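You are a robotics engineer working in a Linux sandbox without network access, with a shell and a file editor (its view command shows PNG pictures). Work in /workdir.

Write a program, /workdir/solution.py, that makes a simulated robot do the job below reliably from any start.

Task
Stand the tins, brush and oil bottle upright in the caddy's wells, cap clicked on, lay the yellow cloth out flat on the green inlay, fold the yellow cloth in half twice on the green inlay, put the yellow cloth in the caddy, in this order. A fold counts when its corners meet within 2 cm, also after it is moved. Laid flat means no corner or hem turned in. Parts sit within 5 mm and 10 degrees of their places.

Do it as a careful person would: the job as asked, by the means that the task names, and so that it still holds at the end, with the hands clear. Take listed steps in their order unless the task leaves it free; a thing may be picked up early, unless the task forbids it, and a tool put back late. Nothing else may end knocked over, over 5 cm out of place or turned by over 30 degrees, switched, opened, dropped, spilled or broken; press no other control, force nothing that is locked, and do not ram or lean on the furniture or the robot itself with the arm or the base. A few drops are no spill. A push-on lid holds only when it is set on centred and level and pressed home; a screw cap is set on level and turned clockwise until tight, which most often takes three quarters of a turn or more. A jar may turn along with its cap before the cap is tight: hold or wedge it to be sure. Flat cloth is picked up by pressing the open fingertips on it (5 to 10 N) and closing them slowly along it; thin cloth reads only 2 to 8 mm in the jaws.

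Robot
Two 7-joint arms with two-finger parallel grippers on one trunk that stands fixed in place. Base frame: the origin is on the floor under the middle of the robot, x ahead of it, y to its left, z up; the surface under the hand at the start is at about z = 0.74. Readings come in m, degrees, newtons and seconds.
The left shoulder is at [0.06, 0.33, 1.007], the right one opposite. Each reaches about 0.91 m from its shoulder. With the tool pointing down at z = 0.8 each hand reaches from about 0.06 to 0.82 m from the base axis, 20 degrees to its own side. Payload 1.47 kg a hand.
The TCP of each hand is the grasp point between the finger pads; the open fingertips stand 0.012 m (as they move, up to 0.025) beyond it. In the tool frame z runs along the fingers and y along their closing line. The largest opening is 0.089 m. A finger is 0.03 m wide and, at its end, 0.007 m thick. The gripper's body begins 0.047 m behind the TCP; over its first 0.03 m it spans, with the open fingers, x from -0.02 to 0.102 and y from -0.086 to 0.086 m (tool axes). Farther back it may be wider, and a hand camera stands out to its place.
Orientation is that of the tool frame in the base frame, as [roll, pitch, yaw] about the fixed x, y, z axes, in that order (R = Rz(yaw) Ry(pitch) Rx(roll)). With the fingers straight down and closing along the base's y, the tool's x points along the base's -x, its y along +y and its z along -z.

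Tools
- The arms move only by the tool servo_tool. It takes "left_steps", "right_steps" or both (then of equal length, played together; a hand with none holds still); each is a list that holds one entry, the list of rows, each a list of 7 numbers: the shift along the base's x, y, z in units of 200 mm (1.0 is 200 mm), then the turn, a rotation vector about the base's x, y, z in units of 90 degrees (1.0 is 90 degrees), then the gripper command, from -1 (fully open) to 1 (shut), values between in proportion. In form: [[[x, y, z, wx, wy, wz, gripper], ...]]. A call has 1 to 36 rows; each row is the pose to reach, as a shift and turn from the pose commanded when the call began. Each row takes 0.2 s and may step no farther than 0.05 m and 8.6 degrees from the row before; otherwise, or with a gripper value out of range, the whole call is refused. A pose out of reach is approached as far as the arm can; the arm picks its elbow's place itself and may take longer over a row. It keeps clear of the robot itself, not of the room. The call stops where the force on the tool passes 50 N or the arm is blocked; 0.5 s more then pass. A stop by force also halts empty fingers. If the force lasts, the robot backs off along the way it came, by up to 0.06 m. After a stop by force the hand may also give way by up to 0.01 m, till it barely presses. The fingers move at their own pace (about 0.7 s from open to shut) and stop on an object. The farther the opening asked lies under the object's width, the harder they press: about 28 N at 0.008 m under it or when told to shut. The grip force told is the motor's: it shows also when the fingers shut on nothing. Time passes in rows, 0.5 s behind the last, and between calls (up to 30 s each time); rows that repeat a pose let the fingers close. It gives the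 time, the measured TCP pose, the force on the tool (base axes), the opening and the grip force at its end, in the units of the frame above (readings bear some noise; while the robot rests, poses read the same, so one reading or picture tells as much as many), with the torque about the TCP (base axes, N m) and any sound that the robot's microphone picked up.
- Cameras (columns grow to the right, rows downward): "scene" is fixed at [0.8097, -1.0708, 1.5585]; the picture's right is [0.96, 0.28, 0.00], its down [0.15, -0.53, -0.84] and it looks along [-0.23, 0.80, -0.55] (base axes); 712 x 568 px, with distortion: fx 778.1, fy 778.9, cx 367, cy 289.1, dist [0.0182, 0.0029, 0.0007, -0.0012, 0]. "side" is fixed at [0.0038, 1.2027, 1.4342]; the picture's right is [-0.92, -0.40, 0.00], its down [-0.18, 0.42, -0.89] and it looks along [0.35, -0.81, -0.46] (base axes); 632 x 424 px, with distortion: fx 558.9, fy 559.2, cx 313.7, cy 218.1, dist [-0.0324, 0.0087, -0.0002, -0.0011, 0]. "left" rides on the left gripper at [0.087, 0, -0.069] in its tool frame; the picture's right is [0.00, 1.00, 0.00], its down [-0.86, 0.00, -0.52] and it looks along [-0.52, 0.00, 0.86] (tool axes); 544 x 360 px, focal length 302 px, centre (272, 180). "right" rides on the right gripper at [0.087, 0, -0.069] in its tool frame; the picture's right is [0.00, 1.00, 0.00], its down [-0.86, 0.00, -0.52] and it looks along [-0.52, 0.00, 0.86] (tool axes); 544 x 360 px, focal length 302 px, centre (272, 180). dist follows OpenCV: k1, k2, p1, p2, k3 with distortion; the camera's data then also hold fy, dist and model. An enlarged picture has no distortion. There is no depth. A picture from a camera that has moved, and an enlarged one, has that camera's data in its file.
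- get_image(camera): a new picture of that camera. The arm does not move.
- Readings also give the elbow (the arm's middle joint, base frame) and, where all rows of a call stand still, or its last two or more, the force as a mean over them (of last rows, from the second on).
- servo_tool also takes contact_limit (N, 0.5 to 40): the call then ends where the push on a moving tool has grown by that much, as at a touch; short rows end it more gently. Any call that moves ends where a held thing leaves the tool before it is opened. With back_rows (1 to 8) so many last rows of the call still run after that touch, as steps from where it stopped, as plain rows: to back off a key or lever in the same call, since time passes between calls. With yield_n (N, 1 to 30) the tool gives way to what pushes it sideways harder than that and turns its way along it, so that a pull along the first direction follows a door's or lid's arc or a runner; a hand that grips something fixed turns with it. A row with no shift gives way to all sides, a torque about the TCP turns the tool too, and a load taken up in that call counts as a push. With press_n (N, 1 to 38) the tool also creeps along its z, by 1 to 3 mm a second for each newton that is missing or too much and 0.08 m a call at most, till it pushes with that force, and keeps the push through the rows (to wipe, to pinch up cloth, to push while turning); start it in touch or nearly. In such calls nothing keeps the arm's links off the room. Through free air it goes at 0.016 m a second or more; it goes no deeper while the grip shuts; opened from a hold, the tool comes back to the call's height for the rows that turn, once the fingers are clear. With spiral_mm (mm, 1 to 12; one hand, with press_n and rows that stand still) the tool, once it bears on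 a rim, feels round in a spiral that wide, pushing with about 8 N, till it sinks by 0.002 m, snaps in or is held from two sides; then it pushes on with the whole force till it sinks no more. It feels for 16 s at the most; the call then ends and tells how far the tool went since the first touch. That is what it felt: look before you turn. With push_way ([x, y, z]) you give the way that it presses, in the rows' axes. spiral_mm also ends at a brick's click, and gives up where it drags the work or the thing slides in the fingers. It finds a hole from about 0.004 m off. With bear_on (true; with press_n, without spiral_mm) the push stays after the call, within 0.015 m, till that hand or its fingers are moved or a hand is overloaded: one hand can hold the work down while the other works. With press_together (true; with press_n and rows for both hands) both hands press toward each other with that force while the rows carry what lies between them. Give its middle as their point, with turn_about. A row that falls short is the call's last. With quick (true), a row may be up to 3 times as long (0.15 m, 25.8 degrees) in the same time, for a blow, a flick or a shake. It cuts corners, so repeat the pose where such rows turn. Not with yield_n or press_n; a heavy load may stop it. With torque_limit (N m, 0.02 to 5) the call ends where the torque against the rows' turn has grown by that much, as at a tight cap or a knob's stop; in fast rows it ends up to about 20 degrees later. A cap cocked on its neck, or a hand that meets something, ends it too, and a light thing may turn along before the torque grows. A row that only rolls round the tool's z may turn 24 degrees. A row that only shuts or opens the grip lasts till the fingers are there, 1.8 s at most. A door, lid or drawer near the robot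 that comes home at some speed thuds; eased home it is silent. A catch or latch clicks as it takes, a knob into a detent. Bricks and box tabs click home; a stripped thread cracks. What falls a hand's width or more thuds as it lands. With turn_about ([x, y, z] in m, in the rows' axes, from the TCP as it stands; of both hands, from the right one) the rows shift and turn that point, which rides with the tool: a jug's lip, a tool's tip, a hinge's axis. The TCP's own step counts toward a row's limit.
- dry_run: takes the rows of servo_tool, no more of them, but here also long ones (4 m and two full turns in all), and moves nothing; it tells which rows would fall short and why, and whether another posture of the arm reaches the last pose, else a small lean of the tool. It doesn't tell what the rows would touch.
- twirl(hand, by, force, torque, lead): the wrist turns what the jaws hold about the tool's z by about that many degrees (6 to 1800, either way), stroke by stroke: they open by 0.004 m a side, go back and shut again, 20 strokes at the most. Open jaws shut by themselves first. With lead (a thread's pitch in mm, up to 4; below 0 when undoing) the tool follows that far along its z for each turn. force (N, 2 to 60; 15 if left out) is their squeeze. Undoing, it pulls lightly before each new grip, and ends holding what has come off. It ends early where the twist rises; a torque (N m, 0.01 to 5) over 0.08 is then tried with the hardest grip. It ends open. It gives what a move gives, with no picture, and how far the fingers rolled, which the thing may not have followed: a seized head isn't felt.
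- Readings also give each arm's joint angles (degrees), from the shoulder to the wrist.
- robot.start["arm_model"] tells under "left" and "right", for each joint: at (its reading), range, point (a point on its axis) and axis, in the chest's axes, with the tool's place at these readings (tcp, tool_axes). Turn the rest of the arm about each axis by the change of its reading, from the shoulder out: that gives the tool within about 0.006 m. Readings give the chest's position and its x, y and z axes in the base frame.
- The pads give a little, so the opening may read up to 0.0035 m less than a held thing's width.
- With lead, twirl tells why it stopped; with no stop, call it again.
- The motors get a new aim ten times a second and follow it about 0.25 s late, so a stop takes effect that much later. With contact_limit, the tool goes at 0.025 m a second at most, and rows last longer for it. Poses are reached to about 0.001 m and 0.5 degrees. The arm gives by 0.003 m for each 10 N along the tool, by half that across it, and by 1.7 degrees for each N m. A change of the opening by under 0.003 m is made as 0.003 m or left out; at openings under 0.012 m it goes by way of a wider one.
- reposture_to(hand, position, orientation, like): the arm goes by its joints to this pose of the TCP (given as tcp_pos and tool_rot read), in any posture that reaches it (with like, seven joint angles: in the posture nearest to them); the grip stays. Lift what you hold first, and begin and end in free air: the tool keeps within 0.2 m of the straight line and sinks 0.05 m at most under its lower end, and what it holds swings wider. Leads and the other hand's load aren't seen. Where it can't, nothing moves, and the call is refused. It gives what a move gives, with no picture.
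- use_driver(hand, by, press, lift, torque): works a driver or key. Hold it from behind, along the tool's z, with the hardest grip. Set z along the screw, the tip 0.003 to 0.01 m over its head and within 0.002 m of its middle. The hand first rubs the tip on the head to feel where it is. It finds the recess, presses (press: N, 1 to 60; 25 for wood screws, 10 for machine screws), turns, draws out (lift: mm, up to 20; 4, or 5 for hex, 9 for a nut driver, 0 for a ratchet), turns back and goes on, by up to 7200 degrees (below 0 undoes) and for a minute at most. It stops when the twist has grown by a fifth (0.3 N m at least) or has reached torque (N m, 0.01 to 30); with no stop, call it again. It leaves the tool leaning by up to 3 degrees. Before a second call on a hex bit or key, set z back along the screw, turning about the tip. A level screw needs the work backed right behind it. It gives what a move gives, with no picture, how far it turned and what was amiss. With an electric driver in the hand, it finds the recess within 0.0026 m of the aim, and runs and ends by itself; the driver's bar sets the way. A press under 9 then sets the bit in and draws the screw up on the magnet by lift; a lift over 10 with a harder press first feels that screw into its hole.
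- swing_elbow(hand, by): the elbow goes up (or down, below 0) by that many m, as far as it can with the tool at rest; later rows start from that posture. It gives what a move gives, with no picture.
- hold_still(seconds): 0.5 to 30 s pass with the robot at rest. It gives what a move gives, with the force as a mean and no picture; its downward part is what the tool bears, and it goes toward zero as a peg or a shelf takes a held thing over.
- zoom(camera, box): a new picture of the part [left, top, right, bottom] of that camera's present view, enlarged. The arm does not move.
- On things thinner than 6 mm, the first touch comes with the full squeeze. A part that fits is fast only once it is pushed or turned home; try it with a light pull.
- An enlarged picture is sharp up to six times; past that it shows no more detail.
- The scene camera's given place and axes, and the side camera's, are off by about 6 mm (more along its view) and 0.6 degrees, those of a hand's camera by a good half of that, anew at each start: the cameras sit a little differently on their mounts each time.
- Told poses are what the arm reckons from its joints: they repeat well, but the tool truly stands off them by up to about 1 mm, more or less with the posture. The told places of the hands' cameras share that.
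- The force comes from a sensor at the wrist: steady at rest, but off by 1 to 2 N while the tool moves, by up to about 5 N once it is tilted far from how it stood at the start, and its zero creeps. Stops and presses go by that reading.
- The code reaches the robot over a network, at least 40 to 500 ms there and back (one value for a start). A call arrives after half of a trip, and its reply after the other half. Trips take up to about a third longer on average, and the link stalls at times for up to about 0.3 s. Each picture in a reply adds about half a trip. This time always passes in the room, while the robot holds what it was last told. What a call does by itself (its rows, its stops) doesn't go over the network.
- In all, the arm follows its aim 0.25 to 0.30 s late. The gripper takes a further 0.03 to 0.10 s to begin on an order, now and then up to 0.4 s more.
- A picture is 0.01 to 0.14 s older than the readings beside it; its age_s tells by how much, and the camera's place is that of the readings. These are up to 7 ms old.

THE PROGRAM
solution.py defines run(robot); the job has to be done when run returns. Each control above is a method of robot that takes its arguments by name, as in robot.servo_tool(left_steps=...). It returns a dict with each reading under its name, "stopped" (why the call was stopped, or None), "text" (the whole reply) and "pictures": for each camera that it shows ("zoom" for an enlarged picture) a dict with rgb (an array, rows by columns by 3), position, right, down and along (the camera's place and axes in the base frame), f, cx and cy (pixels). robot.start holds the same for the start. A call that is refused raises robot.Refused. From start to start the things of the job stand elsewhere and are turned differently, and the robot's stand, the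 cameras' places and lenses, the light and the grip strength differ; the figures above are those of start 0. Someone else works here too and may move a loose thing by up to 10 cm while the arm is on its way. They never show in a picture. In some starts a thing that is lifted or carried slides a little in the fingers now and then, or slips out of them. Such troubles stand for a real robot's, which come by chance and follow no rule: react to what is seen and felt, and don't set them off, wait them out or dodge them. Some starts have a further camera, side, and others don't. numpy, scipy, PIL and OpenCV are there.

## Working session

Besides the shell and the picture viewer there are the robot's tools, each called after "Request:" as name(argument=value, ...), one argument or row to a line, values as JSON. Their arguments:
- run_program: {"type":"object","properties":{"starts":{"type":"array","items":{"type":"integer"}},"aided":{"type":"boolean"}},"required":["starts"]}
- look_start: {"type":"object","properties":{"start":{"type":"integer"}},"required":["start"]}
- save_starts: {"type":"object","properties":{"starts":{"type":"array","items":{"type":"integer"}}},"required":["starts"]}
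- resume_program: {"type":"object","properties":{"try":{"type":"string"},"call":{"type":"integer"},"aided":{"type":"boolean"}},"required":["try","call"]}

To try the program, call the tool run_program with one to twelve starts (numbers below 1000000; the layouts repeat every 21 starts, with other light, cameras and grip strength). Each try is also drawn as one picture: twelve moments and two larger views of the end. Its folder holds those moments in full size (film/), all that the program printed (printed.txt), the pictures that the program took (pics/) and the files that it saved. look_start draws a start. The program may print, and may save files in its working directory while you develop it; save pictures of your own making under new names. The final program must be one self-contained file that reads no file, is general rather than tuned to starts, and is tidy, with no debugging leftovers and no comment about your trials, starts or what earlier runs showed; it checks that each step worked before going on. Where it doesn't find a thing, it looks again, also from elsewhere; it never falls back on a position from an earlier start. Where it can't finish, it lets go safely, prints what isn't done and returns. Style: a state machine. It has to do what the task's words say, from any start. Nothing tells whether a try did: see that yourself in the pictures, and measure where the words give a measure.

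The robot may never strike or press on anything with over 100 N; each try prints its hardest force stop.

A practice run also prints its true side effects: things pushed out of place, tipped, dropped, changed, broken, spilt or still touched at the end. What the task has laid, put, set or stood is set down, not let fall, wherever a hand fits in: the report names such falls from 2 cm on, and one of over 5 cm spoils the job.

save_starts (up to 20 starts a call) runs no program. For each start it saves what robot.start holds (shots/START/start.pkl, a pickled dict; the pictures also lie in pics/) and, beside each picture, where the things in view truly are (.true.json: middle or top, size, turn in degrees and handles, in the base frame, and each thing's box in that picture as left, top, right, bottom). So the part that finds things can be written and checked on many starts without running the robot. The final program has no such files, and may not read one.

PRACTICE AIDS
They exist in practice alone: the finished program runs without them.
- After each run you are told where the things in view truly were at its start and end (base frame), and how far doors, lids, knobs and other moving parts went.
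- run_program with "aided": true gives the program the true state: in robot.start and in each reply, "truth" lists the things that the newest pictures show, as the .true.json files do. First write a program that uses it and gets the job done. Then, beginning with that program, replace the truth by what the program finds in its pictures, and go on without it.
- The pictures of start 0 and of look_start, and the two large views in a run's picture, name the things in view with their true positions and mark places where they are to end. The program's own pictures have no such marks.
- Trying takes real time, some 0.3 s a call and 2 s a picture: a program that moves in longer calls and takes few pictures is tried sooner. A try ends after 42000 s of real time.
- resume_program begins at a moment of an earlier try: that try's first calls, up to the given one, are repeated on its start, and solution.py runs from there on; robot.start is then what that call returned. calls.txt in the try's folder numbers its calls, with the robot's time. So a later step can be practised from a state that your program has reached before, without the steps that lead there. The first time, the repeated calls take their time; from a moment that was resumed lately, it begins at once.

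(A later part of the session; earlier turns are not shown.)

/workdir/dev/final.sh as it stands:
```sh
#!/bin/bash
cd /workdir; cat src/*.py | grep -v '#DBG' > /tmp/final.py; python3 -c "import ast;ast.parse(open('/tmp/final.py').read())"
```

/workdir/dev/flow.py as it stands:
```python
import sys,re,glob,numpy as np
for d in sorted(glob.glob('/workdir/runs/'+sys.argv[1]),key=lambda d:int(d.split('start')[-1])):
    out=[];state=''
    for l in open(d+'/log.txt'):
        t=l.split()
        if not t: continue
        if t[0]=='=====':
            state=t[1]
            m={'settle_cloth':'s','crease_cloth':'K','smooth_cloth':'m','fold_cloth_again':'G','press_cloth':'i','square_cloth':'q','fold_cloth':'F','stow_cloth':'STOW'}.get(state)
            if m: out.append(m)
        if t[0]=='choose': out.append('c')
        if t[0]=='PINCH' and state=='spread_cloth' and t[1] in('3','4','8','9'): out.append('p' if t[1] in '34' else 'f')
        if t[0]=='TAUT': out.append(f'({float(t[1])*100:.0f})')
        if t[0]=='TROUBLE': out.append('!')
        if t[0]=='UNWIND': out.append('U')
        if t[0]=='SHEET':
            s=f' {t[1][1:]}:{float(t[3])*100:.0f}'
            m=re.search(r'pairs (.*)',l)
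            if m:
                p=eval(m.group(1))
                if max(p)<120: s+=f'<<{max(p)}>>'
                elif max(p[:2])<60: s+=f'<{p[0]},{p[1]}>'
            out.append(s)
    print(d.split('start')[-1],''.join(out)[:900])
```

Request:
run_program(
  starts=[82,88,93,94,95,96,97,98,99,100,101,102],
  aided=true,
)

```text
start 82: the program ran to its end; ended at 1853 s after 870 calls; force stops 0; side effects: none; picture: runs/122_start82/film.png
truly, at the start (base frame, m): polish tin middle [0.464, -0.136, 0.762], turned 93.0 degrees; wax tin middle [0.46, -0.286, 0.762], turned -29.0 degrees; oil bottle middle [0.473, -0.216, 0.782], turned 96.0 degrees; dusting brush middle [0.461, -0.002, 0.748], turned -1.0 degrees; black bottle cap middle [0.403, -0.15, 0.749], turned -163.0 degrees; yellow cloth middle [0.662, 0.104, 0.763], its own corners [[0.605, 0.138, 0.741], [0.547, 0.096, 0.749], [0.746, 0.033, 0.743], [0.708, 0.202, 0.744]], 19% lying open; green inlay top [0.688, 0.327, 0.74], turned -90.0 degrees; caddy top [0.648, -0.138, 0.745], turned -90.0 degrees; caddy middle [0.648, -0.17, 0.753], turned -90.0 degrees
truly, at the end (base frame, m): polish tin middle [0.559, -0.269, 0.767], turned 93.0 degrees; wax tin middle [0.629, -0.268, 0.767], turned -29.0 degrees; oil bottle middle [0.692, -0.268, 0.787], turned 97.0 degrees; dusting brush middle [0.747, -0.268, 0.789], turned -60.0 degrees; black bottle cap middle [0.692, -0.268, 0.822], turned -73.0 degrees; yellow cloth middle [0.662, 0.17, 0.742], its own corners [[0.842, 0.022, 0.751], [0.857, 0.307, 0.757], [0.467, 0.325, 0.752], [0.45, 0.032, 0.75]], 98% lying open; green inlay top [0.688, 0.327, 0.74], turned -90.0 degrees; caddy top [0.648, -0.138, 0.745],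 turned -90.0 degrees; blue t-shirt middle [0.594, 0.482, 0.762], its own corners (two of the hem, then the upper outer ends) [[0.544, 0.459, 0.743], [0.599, 0.488, 0.742], [0.627, 0.42, 0.741], [0.551, 0.597, 0.741]], the middle of its top edge [0.64, 0.517, 0.742], 22% lying open
Not done: the cloth is not folded and in the caddy.
rounds 16 4276

start 88: the program ran to its end; ended at 1768 s after 932 calls; force stops 0; side effects: none; picture: runs/122_start88/film.png
truly, at the start (base frame, m): polish tin middle [0.455, -0.124, 0.762], turned -156.0 degrees; wax tin middle [0.447, -0.205, 0.762], turned 150.0 degrees; oil bottle middle [0.472, -0.319, 0.782], turned -13.0 degrees; dusting brush middle [0.471, 0.047, 0.748], turned -21.0 degrees; black bottle cap middle [0.472, -0.363, 0.749], turned 174.0 degrees; yellow cloth middle [0.668, 0.17, 0.758], its own corners [[0.614, 0.218, 0.741], [0.579, 0.131, 0.756], [0.824, 0.132, 0.747], [0.693, 0.303, 0.741]], 27% lying open; green inlay top [0.688, 0.277, 0.74], turned -90.0 degrees; caddy top [0.648, -0.188, 0.745], turned -90.0 degrees; caddy middle [0.648, -0.221, 0.753], turned -90.0 degrees
truly, at the end (base frame, m): polish tin middle [0.56, -0.318, 0.767], turned -156.0 degrees; wax tin middle [0.631, -0.317, 0.767], turned 150.0 degrees; oil bottle middle [0.691, -0.318, 0.787], turned -13.0 degrees; dusting brush middle [0.747, -0.318, 0.789], turned -60.0 degrees; black bottle cap middle [0.691, -0.318, 0.822], turned -99.0 degrees; yellow cloth middle [0.628, 0.125, 0.742], its own corners [[0.42, -0.023, 0.741], [0.424, 0.266, 0.741], [0.824, 0.27, 0.755], [0.836, -0.022, 0.741]], 97% lying open; green inlay top [0.688, 0.277, 0.74], turned -90.0 degrees; caddy top [0.649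, -0.188, 0.745], turned -90.0 degrees; blue t-shirt middle [0.595, 0.432, 0.762], its own corners (two of the hem, then the upper outer ends) [[0.544, 0.409, 0.743], [0.599, 0.438, 0.742], [0.628, 0.37, 0.741], [0.551, 0.547, 0.741]], the middle of its top edge [0.64, 0.467, 0.742], 22% lying open
Not done: the cloth is not folded and in the caddy.
rounds 20 4268

start 93: the program ran to its end; ended at 1839 s after 939 calls; force stops 0; side effects: none; picture: runs/122_start93/film.png
truly, at the start (base frame, m): polish tin middle [0.358, -0.185, 0.762], turned -168.0 degrees; wax tin middle [0.33, -0.364, 0.762], turned 113.0 degrees; oil bottle middle [0.333, -0.301, 0.782], turned 73.0 degrees; dusting brush middle [0.463, -0.07, 0.748], turned 13.0 degrees; black bottle cap middle [0.326, -0.44, 0.749], turned 136.0 degrees; yellow cloth middle [0.486, 0.041, 0.757], its own corners [[0.405, 0.061, 0.741], [0.372, 0.008, 0.762], [0.581, -0.027, 0.741], [0.606, 0.154, 0.742]], 31% lying open; green inlay top [0.588, 0.227, 0.74], turned -90.0 degrees; caddy top [0.548, -0.238, 0.745], turned -90.0 degrees; caddy middle [0.548, -0.27, 0.753], turned -90.0 degrees; blue t-shirt middle [0.495, 0.382, 0.762], its own corners (two of the hem, then the upper outer ends) [[0.444, 0.359, 0.743], [0.499, 0.388, 0.742], [0.527, 0.32, 0.741], [0.451, 0.497, 0.741]], the middle of its top edge [0.54, 0.417, 0.742], 22% lying open
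truly, at the end (base frame, m): polish tin middle [0.461, -0.362, 0.767], turned -169.0 degrees; wax tin middle [0.531, -0.366, 0.767], turned 112.0 degrees; oil bottle middle [0.592, -0.366, 0.787], turned 73.0 degrees; dusting brush middle [0.647, -0.368, 0.789], turned -19.0 degrees; black bottle cap middle [0.592, -0.366, 0.822], turned 122.0 degrees; yellow cloth middle [0.568, 0.074, 0.744], its own corners [[0.416, -0.12, 0.741], [0.666, -0.057, 0.741], [0.718, 0.198, 0.775], [0.444, 0.208, 0.761]], 81% lying open; green inlay top [0.588, 0.227, 0.74], turned -90.0 degrees; caddy top [0.553, -0.236, 0.745], turned -92.0 degrees; blue t-shirt middle [0.495, 0.382, 0.762], its own corners (two of the hem, then the upper outer ends) [[0.444, 0.359, 0.743], [0.499, 0.388, 0.742], [0.527, 0.32, 0.741], [0.451, 0.497, 0.741]], the middle of its top edge [0.54, 0.417, 0.742], 22% lying open; caddy middle [0.552, -0.268, 0.753], turned -92.0 degrees
Setback: the right hand did not arrive (stopped in row 19 (right hand): the held thing left the tool; the commanded pose is now the measured one)
Setback: the jaws missed the brush
Setback: the left hand did not arrive (stopped in row 13 (right hand): the held thing left the tool; the commanded pose is now the measured one)
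Not done: the cloth is not folded and in the caddy.
rounds 19 4329

start 94: the program ran to its end; ended at 1775 s after 920 calls; force stops 0; side effects: none; picture: runs/122_start94/film.png
truly, at the start (base frame, m): polish tin middle [0.365, -0.255, 0.762], turned -76.0 degrees; wax tin middle [0.352, -0.366, 0.762], turned -102.0 degrees; oil bottle middle [0.304, -0.251, 0.782], turned 91.0 degrees; dusting brush middle [0.396, -0.068, 0.748], turned 34.0 degrees; black bottle cap middle [0.313, -0.44, 0.749], turned 115.0 degrees; yellow cloth middle [0.548, 0.031, 0.762], its own corners [[0.48, 0.063, 0.741], [0.43, 0.006, 0.751], [0.61, -0.048, 0.741], [0.533, 0.08, 0.772]], 19% lying open; green inlay top [0.588, 0.177, 0.74], turned -90.0 degrees; caddy top [0.548, -0.288, 0.745], turned -90.0 degrees; caddy middle [0.548, -0.32, 0.753], turned -90.0 degrees; blue t-shirt middle [0.495, 0.332, 0.762], its own corners (two of the hem, then the upper outer ends) [[0.444, 0.309, 0.743], [0.499, 0.338, 0.742], [0.527, 0.27, 0.741], [0.451, 0.447, 0.741]], the middle of its top edge [0.54, 0.367, 0.742], 22% lying open
truly, at the end (base frame, m): polish tin middle [0.459, -0.418, 0.767], turned -76.0 degrees; wax tin middle [0.529, -0.418, 0.767], turned -106.0 degrees; oil bottle middle [0.592, -0.418, 0.787], turned 91.0 degrees; dusting brush middle [0.647, -0.418, 0.789], turned 86.0 degrees; black bottle cap middle [0.592, -0.418, 0.822], turned -92.0 degrees; yellow cloth middle [0.495, 0.039, 0.743], its own corners [[0.363, 0.191, 0.741], [0.63, 0.223, 0.751], [0.638, -0.155, 0.75], [0.362, -0.153, 0.755]], 87% lying open; green inlay top [0.588, 0.177, 0.74], turned -90.0 degrees; caddy top [0.548, -0.288, 0.745], turned -90.0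 degrees; blue t-shirt middle [0.495, 0.332, 0.762], its own corners (two of the hem, then the upper outer ends) [[0.444, 0.309, 0.743], [0.499, 0.338, 0.742], [0.527, 0.27, 0.741], [0.451, 0.447, 0.741]], the middle of its top edge [0.54, 0.367, 0.742], 22% lying open; caddy middle [0.548, -0.32, 0.753], turned -90.0 degrees; folded blue t-shirt middle [0.478, 0.648, 0.771], turned -89.0 degrees; folded blue t-shirt middle [0.488, 0.652, 0.75], turned -91.0 degrees
Setback: the wax tin has slipped out
Setback: the right hand did not arrive (stopped in row 4 (right hand): the held thing left the tool; the commanded pose is now the measured one)
Setback: the cloth has slipped out
Not done: the cloth is not folded and in the caddy.
rounds 20 4323

start 95: the program ran to its end; ended at 1777 s after 993 calls; force stops 0; side effects: none; picture: runs/122_start95/film.png
truly, at the start (base frame, m): polish tin middle [0.525, -0.227, 0.762], turned -102.0 degrees; wax tin middle [0.493, -0.313, 0.762], turned 132.0 degrees; oil bottle middle [0.501, -0.389, 0.782], turned -81.0 degrees; dusting brush middle [0.632, -0.111, 0.748], turned -24.0 degrees; black bottle cap middle [0.548, -0.379, 0.749], turned -19.0 degrees; yellow cloth middle [0.71, 0.01, 0.758], its own corners [[0.659, 0.048, 0.741], [0.607, 0.021, 0.768], [0.769, -0.113, 0.742], [0.78, 0.117, 0.744]], 26% lying open; green inlay top [0.738, 0.177, 0.74], turned -90.0 degrees; caddy top [0.698, -0.288, 0.745], turned -90.0 degrees; caddy middle [0.698, -0.32, 0.753], turned -90.0 degrees
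truly, at the end (base frame, m): polish tin middle [0.61, -0.419, 0.767], turned -102.0 degrees; wax tin middle [0.678, -0.419, 0.767], turned 132.0 degrees; oil bottle middle [0.74, -0.419, 0.787], turned -80.0 degrees; dusting brush middle [0.796, -0.418, 0.789], turned -60.0 degrees; black bottle cap middle [0.74, -0.419, 0.822], turned 69.0 degrees; yellow cloth middle [0.693, 0.002, 0.742], its own corners [[0.906, -0.139, 0.741], [0.898, 0.122, 0.741], [0.483, 0.149, 0.743], [0.502, -0.133, 0.76]], 97% lying open; green inlay top [0.738, 0.177, 0.74], turned -90.0 degrees; caddy top [0.698, -0.288, 0.745], turned -90.0 degrees; blue t-shirt middle [0.644, 0.332, 0.762], its own corners (two of the hem, then the upper outer ends) [[0.594, 0.309, 0.743], [0.649, 0.338, 0.742], [0.677, 0.27, 0.741], [0.601, 0.447, 0.741]], the middle of its top edge [0.69, 0.367, 0.742], 22% lying open
Setback: no way was found to carry the oil bottle
Setback: the left hand did not arrive (stopped in row 1 (left hand): the arm was blocked (arm near the other arm); the commanded pose is now the measured one)
Not done: the cloth is not folded and in the caddy.
rounds 23 4293

start 96: the program ran to its end; ended at 1692 s after 936 calls; force stops 1, the hardest at 54 N; side effects: none; picture: runs/122_start96/film.png
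truly, at the start (base frame, m): polish tin middle [0.385, -0.22, 0.762], turned 150.0 degrees; wax tin middle [0.411, -0.302, 0.762], turned 77.0 degrees; oil bottle middle [0.401, -0.422, 0.782], turned -117.0 degrees; dusting brush middle [0.476, -0.115, 0.748], turned -3.0 degrees; black bottle cap middle [0.35, -0.312, 0.749], turned 123.0 degrees; yellow cloth middle [0.622, -0.017, 0.757], its own corners [[0.582, 0.045, 0.741], [0.517, 0.008, 0.762], [0.657, -0.16, 0.742], [0.693, 0.071, 0.755]], 26% lying open; green inlay top [0.638, 0.177, 0.74], turned -90.0 degrees; caddy top [0.598, -0.288, 0.745], turned -90.0 degrees; caddy middle [0.598, -0.321, 0.753], turned -90.0 degrees; blue t-shirt middle [0.545, 0.332, 0.762], its own corners (two of the hem, then the upper outer ends) [[0.494, 0.309, 0.743], [0.549, 0.338, 0.742], [0.577, 0.27, 0.741], [0.501, 0.447, 0.741]], the middle of its top edge [0.59, 0.367, 0.742], 22% lying open
truly, at the end (base frame, m): polish tin middle [0.509, -0.418, 0.767], turned 150.0 degrees; wax tin middle [0.578, -0.418, 0.767], turned 77.0 degrees; oil bottle middle [0.64, -0.418, 0.787], turned -118.0 degrees; dusting brush middle [0.695, -0.418, 0.789], turned -74.0 degrees; black bottle cap middle [0.64, -0.418, 0.822], turned 79.0 degrees; yellow cloth middle [0.623, -0.007, 0.742], its own corners [[0.403, 0.118, 0.741], [0.443, -0.164, 0.761], [0.836, -0.132, 0.747], [0.795, 0.141, 0.761]], 97% lying open; green inlay top [0.638, 0.177, 0.74], turned -90.0 degrees; caddy top [0.598, -0.288, 0.745], turned -90.0 degrees; blue t-shirt middle [0.545, 0.332, 0.762], its own corners (two of the hem, then the upper outer ends) [[0.494, 0.309, 0.743], [0.549, 0.338, 0.742], [0.577, 0.27, 0.741], [0.501, 0.447, 0.741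]], the middle of its top edge [0.59, 0.367, 0.742], 22% lying open; caddy middle [0.598, -0.32, 0.753], turned -90.0 degrees; folded blue t-shirt middle [0.528, 0.647, 0.771], turned -89.0 degrees
Not done: the cloth is not folded and in the caddy.
rounds 18 4301

start 97: the program ran to its end; ended at 1664 s after 800 calls; force stops 0; side effects: none; picture: runs/122_start97/film.png
truly, at the start (base frame, m): polish tin middle [0.467, -0.174, 0.762], turned -13.0 degrees; wax tin middle [0.411, -0.292, 0.762], turned 1.0 degrees; oil bottle middle [0.47, -0.281, 0.782], turned 25.0 degrees; dusting brush middle [0.51, 0.043, 0.748], turned 21.0 degrees; black bottle cap middle [0.425, -0.379, 0.749], turned 152.0 degrees; yellow cloth middle [0.634, 0.086, 0.762], its own corners [[0.572, 0.148, 0.741], [0.516, 0.092, 0.748], [0.701, 0.002, 0.741], [0.637, 0.131, 0.774]], 18% lying open; green inlay top [0.688, 0.277, 0.74], turned -90.0 degrees; caddy top [0.648, -0.188, 0.745], turned -90.0 degrees; caddy middle [0.648, -0.22, 0.753], turned -90.0 degrees; blue t-shirt middle [0.595, 0.432, 0.762], its own corners (two of the hem, then the upper outer ends) [[0.544, 0.409, 0.743], [0.599, 0.438, 0.742], [0.627, 0.37, 0.741], [0.551, 0.547, 0.741]], the middle of its top edge [0.64, 0.467, 0.742], 22% lying open
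truly, at the end (base frame, m): polish tin middle [0.56, -0.317, 0.767], turned -13.0 degrees; wax tin middle [0.628, -0.317, 0.767], turned 1.0 degrees; oil bottle middle [0.69, -0.317, 0.787], turned 23.0 degrees; dusting brush middle [0.746, -0.317, 0.789], turned 74.0 degrees; black bottle cap middle [0.69, -0.317, 0.822], turned -85.0 degrees; yellow cloth middle [0.643, 0.12, 0.742], its own corners [[0.844, -0.01, 0.741], [0.843, 0.254, 0.756], [0.442, 0.274, 0.749], [0.446, -0.003, 0.755]], 96% lying open; green inlay top [0.688, 0.277, 0.74], turned -90.0 degrees; caddy top [0.648, -0.188, 0.745], turned -90.0 degrees; blue t-shirt middle [0.595, 0.432, 0.762], its own corners (two of the hem, then the upper outer ends) [[0.544, 0.409, 0.743], [0.599, 0.438, 0.742], [0.627, 0.37, 0.741], [0.551, 0.547, 0.741]], the middle of its top edge [0.64, 0.467, 0.742], 22% lying open
Setback: the right hand did not arrive (stopped in row 5 (right hand): the held thing left the tool; the commanded pose is now the measured one)
Not done: the cloth is not folded and in the caddy.
rounds 14 4380

start 98: the program ran to its end; ended at 1820 s after 903 calls; force stops 0; side effects: none; picture: runs/122_start98/film.png
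truly, at the start (base frame, m): polish tin middle [0.397, -0.172, 0.762], turned -141.0 degrees; wax tin middle [0.399, -0.354, 0.762], turned -179.0 degrees; oil bottle middle [0.41, -0.414, 0.782], turned -35.0 degrees; dusting brush middle [0.403, 0.003, 0.748], turned -14.0 degrees; black bottle cap middle [0.346, -0.107, 0.749], turned -164.0 degrees; yellow cloth middle [0.527, 0.049, 0.76], its own corners [[0.459, 0.07, 0.741], [0.447, -0.049, 0.748], [0.57, -0.025, 0.741], [0.535, 0.196, 0.751]], 22% lying open; green inlay top [0.638, 0.227, 0.74], turned -90.0 degrees; caddy top [0.598, -0.238, 0.745], turned -90.0 degrees; blue t-shirt middle [0.545, 0.382, 0.762], its own corners (two of the hem, then the upper outer ends) [[0.494, 0.359, 0.743], [0.549, 0.388, 0.742], [0.577, 0.32, 0.741], [0.501, 0.497, 0.741]], the middle of its top edge [0.59, 0.417, 0.742], 22% lying open; caddy middle [0.598, -0.27, 0.753], turned -90.0 degrees
truly, at the end (base frame, m): polish tin middle [0.51, -0.368, 0.767], turned -142.0 degrees; wax tin middle [0.578, -0.368, 0.767], turned -178.0 degrees; oil bottle middle [0.641, -0.367, 0.787], turned -34.0 degrees; dusting brush middle [0.696, -0.367, 0.789], turned -74.0 degrees; black bottle cap middle [0.641, -0.367, 0.822], turned -100.0 degrees; yellow cloth middle [0.594, 0.047, 0.742], its own corners [[0.372, 0.167, 0.745], [0.414, -0.12, 0.745], [0.807, -0.051, 0.758], [0.777, 0.196, 0.751]], 95% lying open; green inlay top [0.638, 0.227, 0.74], turned -90.0 degrees; caddy top [0.598, -0.238, 0.745], turned -90.0 degrees; blue t-shirt middle [0.545, 0.382, 0.762], its own corners (two of the hem, then the upper outer ends) [[0.494, 0.359, 0.743], [0.549, 0.388, 0.742], [0.579, 0.32, 0.741], [0.501, 0.497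, 0.741]], the middle of its top edge [0.59, 0.417, 0.742], 22% lying open; caddy middle [0.598, -0.27, 0.753], turned -90.0 degrees
Not done: the cloth is not folded and in the caddy.
rounds 19 4315

start 99: the program ran to its end; ended at 484 s after 283 calls; force stops 0; side effects: care brush on the floor; picture: runs/122_start99/film.png
truly, at the start (base frame, m): polish tin middle [0.492, -0.148, 0.762], turned 144.0 degrees; wax tin middle [0.476, -0.256, 0.762], turned 124.0 degrees; oil bottle middle [0.539, -0.287, 0.782], turned -90.0 degrees; dusting brush middle [0.614, -0.024, 0.748], turned -13.0 degrees; black bottle cap middle [0.487, -0.362, 0.749], turned -146.0 degrees; yellow cloth middle [0.659, 0.06, 0.761], its own corners [[0.604, 0.106, 0.741], [0.542, 0.06, 0.757], [0.719, -0.008, 0.741], [0.669, 0.098, 0.773]], 19% lying open; green inlay top [0.738, 0.277, 0.74], turned -90.0 degrees; caddy top [0.698, -0.188, 0.745], turned -90.0 degrees; blue t-shirt middle [0.645, 0.432, 0.762], its own corners (two of the hem, then the upper outer ends) [[0.594, 0.409, 0.743], [0.649, 0.438, 0.742], [0.677, 0.37, 0.741], [0.601, 0.547, 0.741]], the middle of its top edge [0.69, 0.467, 0.742], 22% lying open; caddy middle [0.698, -0.22, 0.753], turned -90.0 degrees
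truly, at the end (base frame, m): polish tin middle [0.61, -0.316, 0.767], turned 144.0 degrees; wax tin middle [0.678, -0.317, 0.767], turned 125.0 degrees; oil bottle middle [0.539, -0.287, 0.782], turned -90.0 degrees; dusting brush middle [0.1, 0.494, 0.008], turned -156.0 degrees; black bottle cap middle [0.487, -0.362, 0.749], turned -146.0 degrees; yellow cloth middle [0.659, 0.06, 0.761], its own corners [[0.604, 0.106, 0.741], [0.542, 0.06, 0.757], [0.719, -0.008, 0.741], [0.669, 0.098, 0.773]], 19% lying open; green inlay top [0.738, 0.277, 0.74], turned -90.0 degrees; caddy top [0.698, -0.188, 0.745], turned -90.0 degrees; blue t-shirt middle [0.645, 0.432, 0.762], its own corners (two of the hem, then the upper outer ends) [[0.594, 0.409, 0.743], [0.649, 0.438, 0.742], [0.677, 0.37, 0.741], [0.601, 0.547, 0.741]], the middle of its top edge [0.69, 0.467, 0.742], 22% lying open
Setback: the right hand did not arrive (stopped in row 15 (right hand): the held thing left the tool; the commanded pose is now the measured one)
Setback: the brush or a thing near it is not where it was seen
Setback: the brush or a thing near it is not where it was seen
Setback: the brush or a thing near it is not where it was seen
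Setback: the brush or a thing near it is not where it was seen
Setback: the brush or a thing near it is not where it was seen
Setback: the brush or a thing near it is not where it was seen
Setback: the brush was not found
Setback: the brush or a thing near it is not where it was seen
Setback: the brush or a thing near it is not where it was seen
Setback: the brush or a thing near it is not where it was seen
Setback: the brush or a thing near it is not where it was seen
Setback: the brush or a thing near it is not where it was seen
Setback: the brush or a thing near it is not where it was seen
Setback: the brush or a thing near it is not where it was seen
Not done: the brush is not in its place; the oil bottle is not in its place; the bottle cap is not in its place; the cloth is not folded and in the caddy.
rounds 0 358

start 100: the program ran to its end; ended at 2041 s after 952 calls; force stops 0; side effects: none; picture: runs/122_start100/film.png
truly, at the start (base frame, m): polish tin middle [0.455, -0.178, 0.762], turned 98.0 degrees; wax tin middle [0.471, -0.38, 0.762], turned -143.0 degrees; oil bottle middle [0.408, -0.391, 0.782], turned -76.0 degrees; dusting brush middle [0.482, -0.035, 0.748], turned 11.0 degrees; black bottle cap middle [0.459, -0.27, 0.749], turned -179.0 degrees; yellow cloth middle [0.668, -0.013, 0.76], its own corners [[0.607, 0.038, 0.741], [0.554, -0.003, 0.759], [0.79, -0.078, 0.744], [0.691, 0.086, 0.741]], 23% lying open; green inlay top [0.688, 0.227, 0.74], turned -90.0 degrees; caddy top [0.648, -0.238, 0.745], turned -90.0 degrees; caddy middle [0.648, -0.27, 0.753], turned -90.0 degrees; blue t-shirt middle [0.595, 0.382, 0.762], its own corners (two of the hem, then the upper outer ends) [[0.544, 0.359, 0.743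], [0.599, 0.388, 0.742], [0.627, 0.32, 0.741], [0.551, 0.497, 0.741]], the middle of its top edge [0.64, 0.417, 0.742], 22% lying open
truly, at the end (base frame, m): polish tin middle [0.561, -0.366, 0.767], turned 98.0 degrees; wax tin middle [0.629, -0.366, 0.767], turned -143.0 degrees; oil bottle middle [0.691, -0.366, 0.787], turned -73.0 degrees; dusting brush middle [0.747, -0.367, 0.789], turned -180.0 degrees; black bottle cap middle [0.691, -0.366, 0.822], turned -96.0 degrees; yellow cloth middle [0.489, 0.095, 0.744], its own corners [[0.428, 0.198, 0.742], [0.431, 0.199, 0.751], [0.419, 0.198, 0.745], [0.423, 0.196, 0.743]], 26% lying open; green inlay top [0.688, 0.227, 0.74], turned -90.0 degrees; caddy top [0.649, -0.237, 0.745], turned -90.0 degrees; blue t-shirt middle [0.595, 0.382, 0.762], its own corners (two of the hem, then the upper outer ends) [[0.544, 0.359, 0.743], [0.599, 0.388, 0.742], [0.627, 0.32, 0.741], [0.551, 0.497, 0.741]], the middle of its top edge [0.64, 0.417, 0.742], 22% lying open; caddy middle [0.649, -0.27, 0.753], turned -90.0 degrees
Setback: the brush does not go home
Setback: the brush does not go home
Setback: the brush does not go home
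Setback: the right hand did not arrive (stopped in row 25 (right hand): the held thing left the tool; the commanded pose is now the measured one)
Setback: the brush does not go home
Setback: the brush does not go home
Setback: the brush does not go home
Setback: the brush does not go home
Setback: the brush does not go home
Setback: the cloth has slipped out
Not done: the cloth is not folded and in the caddy.
rounds 14 4245

start 101: the program ran to its end; ended at 1751 s after 968 calls; force stops 0; side effects: none; picture: runs/122_start101/film.png
truly, at the start (base frame, m): polish tin middle [0.314, -0.196, 0.762], turned -76.0 degrees; wax tin middle [0.348, -0.378, 0.762], turned 149.0 degrees; oil bottle middle [0.384, -0.199, 0.782], turned -31.0 degrees; dusting brush middle [0.4, -0.062, 0.748], turned 27.0 degrees; black bottle cap middle [0.346, -0.3, 0.749], turned -89.0 degrees; yellow cloth middle [0.591, 0.007, 0.76], its own corners [[0.52, 0.066, 0.741], [0.479, -0.008, 0.75], [0.676, -0.08, 0.741], [0.565, 0.068, 0.779]], 19% lying open; green inlay top [0.588, 0.227, 0.74], turned -90.0 degrees; caddy top [0.548, -0.238, 0.745], turned -90.0 degrees; blue t-shirt middle [0.495, 0.382, 0.762], its own corners (two of the hem, then the upper outer ends) [[0.444, 0.359, 0.743], [0.499, 0.388, 0.742], [0.527, 0.32, 0.741], [0.451, 0.497, 0.741]], the middle of its top edge [0.54, 0.417, 0.742], 22% lying open; caddy middle [0.548, -0.27, 0.753], turned -90.0 degrees
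truly, at the end (base frame, m): polish tin middle [0.459, -0.366, 0.767], turned -76.0 degrees; wax tin middle [0.528, -0.366, 0.767], turned 150.0 degrees; oil bottle middle [0.591, -0.368, 0.787], turned -33.0 degrees; dusting brush middle [0.647, -0.367, 0.789], turned 75.0 degrees; black bottle cap middle [0.591, -0.368, 0.822], turned -93.0 degrees; yellow cloth middle [0.559, 0.099, 0.756], its own corners [[0.587, 0.169, 0.741], [0.548, 0.011, 0.743], [0.538, 0.054, 0.756], [0.469, 0.107, 0.745]], 23% lying open; green inlay top [0.588, 0.227, 0.74], turned -90.0 degrees; caddy top [0.548, -0.238, 0.745], turned -90.0 degrees; blue t-shirt middle [0.495, 0.382, 0.762], its own corners (two of the hem, then the upper outer ends) [[0.444, 0.359, 0.743], [0.499, 0.388, 0.742], [0.527, 0.32, 0.741], [0.451, 0.497, 0.741]], the middle of its top edge [0.54, 0.417, 0.742], 22% lying open; caddy middle [0.548, -0.27, 0.753], turned -90.0 degrees
Not done: the cloth is not folded and in the caddy.
rounds 16 4338

start 102: the program ran to its end; ended at 1703 s after 897 calls; force stops 0; side effects: none; picture: runs/122_start102/film.png
truly, at the start (base frame, m): polish tin middle [0.44, -0.228, 0.762], turned -87.0 degrees; wax tin middle [0.463, -0.407, 0.762], turned -96.0 degrees; oil bottle middle [0.428, -0.479, 0.782], turned 169.0 degrees; dusting brush middle [0.481, -0.057, 0.748], turned -28.0 degrees; black bottle cap middle [0.484, -0.295, 0.749], turned -21.0 degrees; yellow cloth middle [0.683, -0.006, 0.76], its own corners [[0.64, 0.046, 0.741], [0.573, 0.026, 0.759], [0.718, -0.126, 0.741], [0.782, 0.07, 0.742]], 24% lying open; green inlay top [0.688, 0.177, 0.74], turned -90.0 degrees; caddy top [0.648, -0.288, 0.745], turned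 -90.0 degrees; blue t-shirt middle [0.595, 0.332, 0.762], its own corners (two of the hem, then the upper outer ends) [[0.544, 0.309, 0.743], [0.599, 0.338, 0.742], [0.627, 0.27, 0.741], [0.551, 0.447, 0.741]], the middle of its top edge [0.64, 0.367, 0.742], 22% lying open; caddy middle [0.648, -0.32, 0.753], turned -90.0 degrees
truly, at the end (base frame, m): polish tin middle [0.56, -0.418, 0.767], turned -87.0 degrees; wax tin middle [0.629, -0.419, 0.767], turned -97.0 degrees; oil bottle middle [0.691, -0.419, 0.787], turned 169.0 degrees; dusting brush middle [0.747, -0.419, 0.789], turned -75.0 degrees; black bottle cap middle [0.691, -0.419, 0.822], turned 57.0 degrees; yellow cloth middle [0.648, -0.09, 0.744], its own corners [[0.846, 0.059, 0.742], [0.78, -0.076, 0.744], [0.444, -0.188, 0.745], [0.437, 0.012, 0.741]], 73% lying open; green inlay top [0.688, 0.177, 0.74], turned -90.0 degrees; caddy top [0.648, -0.288, 0.745], turned -90.0 degrees; blue t-shirt middle [0.595, 0.332, 0.762], its own corners (two of the hem, then the upper outer ends) [[0.544, 0.309, 0.743], [0.599, 0.338, 0.742], [0.627, 0.27, 0.741], [0.551, 0.447, 0.741]], the middle of its top edge [0.64, 0.367, 0.742], 22% lying open; caddy middle [0.648, -0.321, 0.753], turned -90.0 degrees
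Setback: the polish tin has moved
Setback: the right hand did not arrive (stopped in row 7 (right hand): the held thing left the tool; the commanded pose is now the measured one)
Not done: the cloth is not folded and in the caddy.
rounds 18 4249
```

```bash
cd /workdir; python3 dev/flow.py '122_*'; grep -h TROUBLE runs/122_*/log.txt | sort | uniq -c | sort -rn
```

```text
82 UUU 0:18c(32) 1:74c(31) 2:85c(28)UU 3:100K 4:100c(27) 5:99q 6:100F 7:51<3,6>G 10:25<<15>>U 11:34c(38) 12:52c 13:56c(34) 14:59c(22)U 15:85c(28)U 16:93c(24) 17:93c(26)U 18:100K 19:97c(28) 20:99F 21:51<9,3>GU 24:27<<26>> 25:32c(37) 26:91c(27)UU 27:99
88 UUUUU 0:26 1:28c(39) 2:56 3:50s 4:58c(20) 5:86c(22)U 6:85c(39) 7:91c(27) 8:100K 9:98c(26)U 10:101q 11:101F 12:51<2,12>G 15:27<<45>>U 16:34c(42) 17:45c(48) 18:53c(25) 19:88c(22) 20:90c(24) 21:89 22:29c(26)U 23:55c(31) 24:85c(29) 25:98c(27)UU 26:100KU 27:98c(27) 28:100
93 !U!UU 0:30c(36) 1:55c(23)UU 2:78c(39) 3:92c! 4:46 5:47c(35) 6:66c(24)UUUU 7:81cU 8:80c(23)U 9:100K 10:98c(27) 11:100F 12:51<3,9>G 15:26<<12>>i 16:26<<12>>STOW 17:26<<12>>STOW 18:26<<10>> 21:27<<10>> 22:35c(14)UUU 23:77c(40) 24:89c 25:91c(28) 26:100K 27:99c(27)U 28:101q 29:102FU 30:52<47,15> 31:30c(27) 32:83
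94 UU!U!UUUU 0:19c(40) 1:63c(24) 2:83c(22) 3:89c(24) 4:88c(39) 5:91 6:48c(29) 7:43c(30) 8:43c(29) 9:68c(40)U 10:92c(28) 11:99K 12:95c(26) 13:98q 14:98F 15:52<15,6>G 18:26<<15>> 19:31c(44)U 20:49c 21:49c(27)! 22:44s 23:45U 24:34c(34) 25:60c(26) 26:76c(38)U 27:89
95 UU!UU 0:23 1:25c(39) 2:48c(28) 3:75c(27) 4:99K 5:98c(26)U 6:96s 7:98c(25)U 8:97c! 9:60c(13) 10:58c(16)U 11:74c(18) 12:68c(18) 13:74U 14:34c(15) 15:49c(25)U 16:46U 17:33c(31) 18:92c(39) 19:89c(27)U 20:85c(25) 21:95c(39) 22:84c(26)U 23:97c(39) 24:86c(25)U 25:97
96 U 0:23 1:25c(40) 2:62c(25) 3:75c(21)U 4:89c(38) 5:93c(38) 6:88c(27) 7:98K 8:96c(26)UU 9:101q 10:102F 11:51<21,1>G 14:27<<15>> 15:30c(48)U 16:38c(25) 17:92c(27) 18:100K 19:98c(27)U 20:100FU 21:52<9,6>G 24:26<<17>>i 25:26<<16>>STOW 26:26<<15>> 29:27<<15>> 30:29c(22)U 31:52c(26) 32:58c(29) 33:80c(25) 34:98
97 UU!U 0:18c(21) 1:35c(36) 2:56c(35) 3:50c(29) 4:71c(28) 5:100K 6:97c(26)U 7:101q 8:100FU 9:52<28,10>GU 12:27<<15>>i 13:27<<16>>STOW 14:26<<13>> 17:27<<13>> 18:26<25,22>c(31) 19:31<17,34>c(27) 20:50U 21:33c(29) 22:44c(40)U 23:51c(48) 24:47c(26) 25:98
98 UUU 0:21c(43)U 1:50c(23)UU 2:71c(39) 3:91c(27) 4:100K 5:99c(27) 6:100F 7:53<38,18> 8:44c(39) 9:51c(27)UU 10:39c(27) 11:72c(26) 12:87c(39) 13:93c(28)U 14:100K 15:96c(26) 16:100c(26) 17:101q 18:101q 19:101F 20:52<7,5>GU 23:26<<14>> 24:32c(42) 25:47c(24) 26:89c(39) 27:93c(26) 28:96
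99 UU!UU!UU!!UU!UU!!UU!U!!UU!UU!!UU!UU!
100 UU!U!U!!!U!U!!UU 0:21c(22) 1:28c(31) 2:62c(24)U 3:75c(27) 4:100K 5:98c(26) 6:94c(27)! 7:27c(30) 8:46c(26) 9:56c(29) 10:62c(24) 11:92c(26) 12:99K 13:97c(26) 14:99F 15:51<7,8>GUU 18:26<<13>>i 19:26<<14>>STOW 20:26<<13>>STOW 21:26<<13>>STOWU 22:26<<13>>
101 U 0:19c(29) 1:42c(27)UU 2:48c(26) 3:50c(43) 4:50 5:39c(28) 6:68c(32) 7:79c(39) 8:93c(27)UU 9:99K 10:93c(27) 11:100K 12:98c(26)UU 13:98FUU 14:51<10,7>G 17:26<<15>>i 18:26<<15>>STOW 19:26<<12>> 22:27<<12>> 23:32c(40) 24:50c(21) 25:99s 26:99K 27:97c(27)UU 28:101qU 29:101F 30:51<2,11>G 33:26<<10>>i 34:26<<10>>STOW 35:26<<8>> 38:27<<8>> 39:23
102 UU!U!UU 0:23c(33)U 1:79c(37) 2:79c(21) 3:86c(22) 4:88c(23) 5:89 6:39c(18) 7:42c(26) 8:68c(21) 9:52 10:29c(32) 11:56c(38) 12:95c(26) 13:100K 14:98c(26)U 15:99F 16:51<7,13>G 19:26<<15>>i 20:26<<15>>STOW 21:26<<16>> 24:28<<16>> 25:36c(41)U 26:44c(24) 27:59c(17) 28:75
     13 TROUBLE the brush or a thing near it is not where it was seen
      8 TROUBLE the brush does not go home
      2 TROUBLE the cloth has slipped out
      1 TROUBLE the wax tin has slipped out
      1 TROUBLE the right hand did not arrive (stopped in row 7 (right hand): the held thing left the tool; the commanded pose is now the measured one)
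      1 TROUBLE the right hand did not arrive (stopped in row 5 (right hand): the held thing left the tool; the commanded pose is now the measured one)
      1 TROUBLE the right hand did not arrive (stopped in row 4 (right hand): the held thing left the tool; the commanded pose is now the measured one)
      1 TROUBLE the right hand did not arrive (stopped in row 19 (right hand): the held thing left the tool; the commanded pose is now the measured one)
      1 TROUBLE the right hand did not arrive (stopped in row 15 (right hand): the held thing left the tool; the commanded pose is now the measured one)
      1 TROUBLE the polish tin has moved
      1 TROUBLE the left hand did not arrive (stopped in row 13 (right hand): the held thing left the tool; the commanded pose is now the measured one)
      1 TROUBLE the left hand did not arrive (stopped in row 1 (left hand): the arm was blocked (arm near the other arm); the commanded pose is now the measured one)
      1 TROUBLE the jaws missed the brush
      1 TROUBLE the brush was not found
      1 TROUBLE no way was found to carry the oil bottle
```

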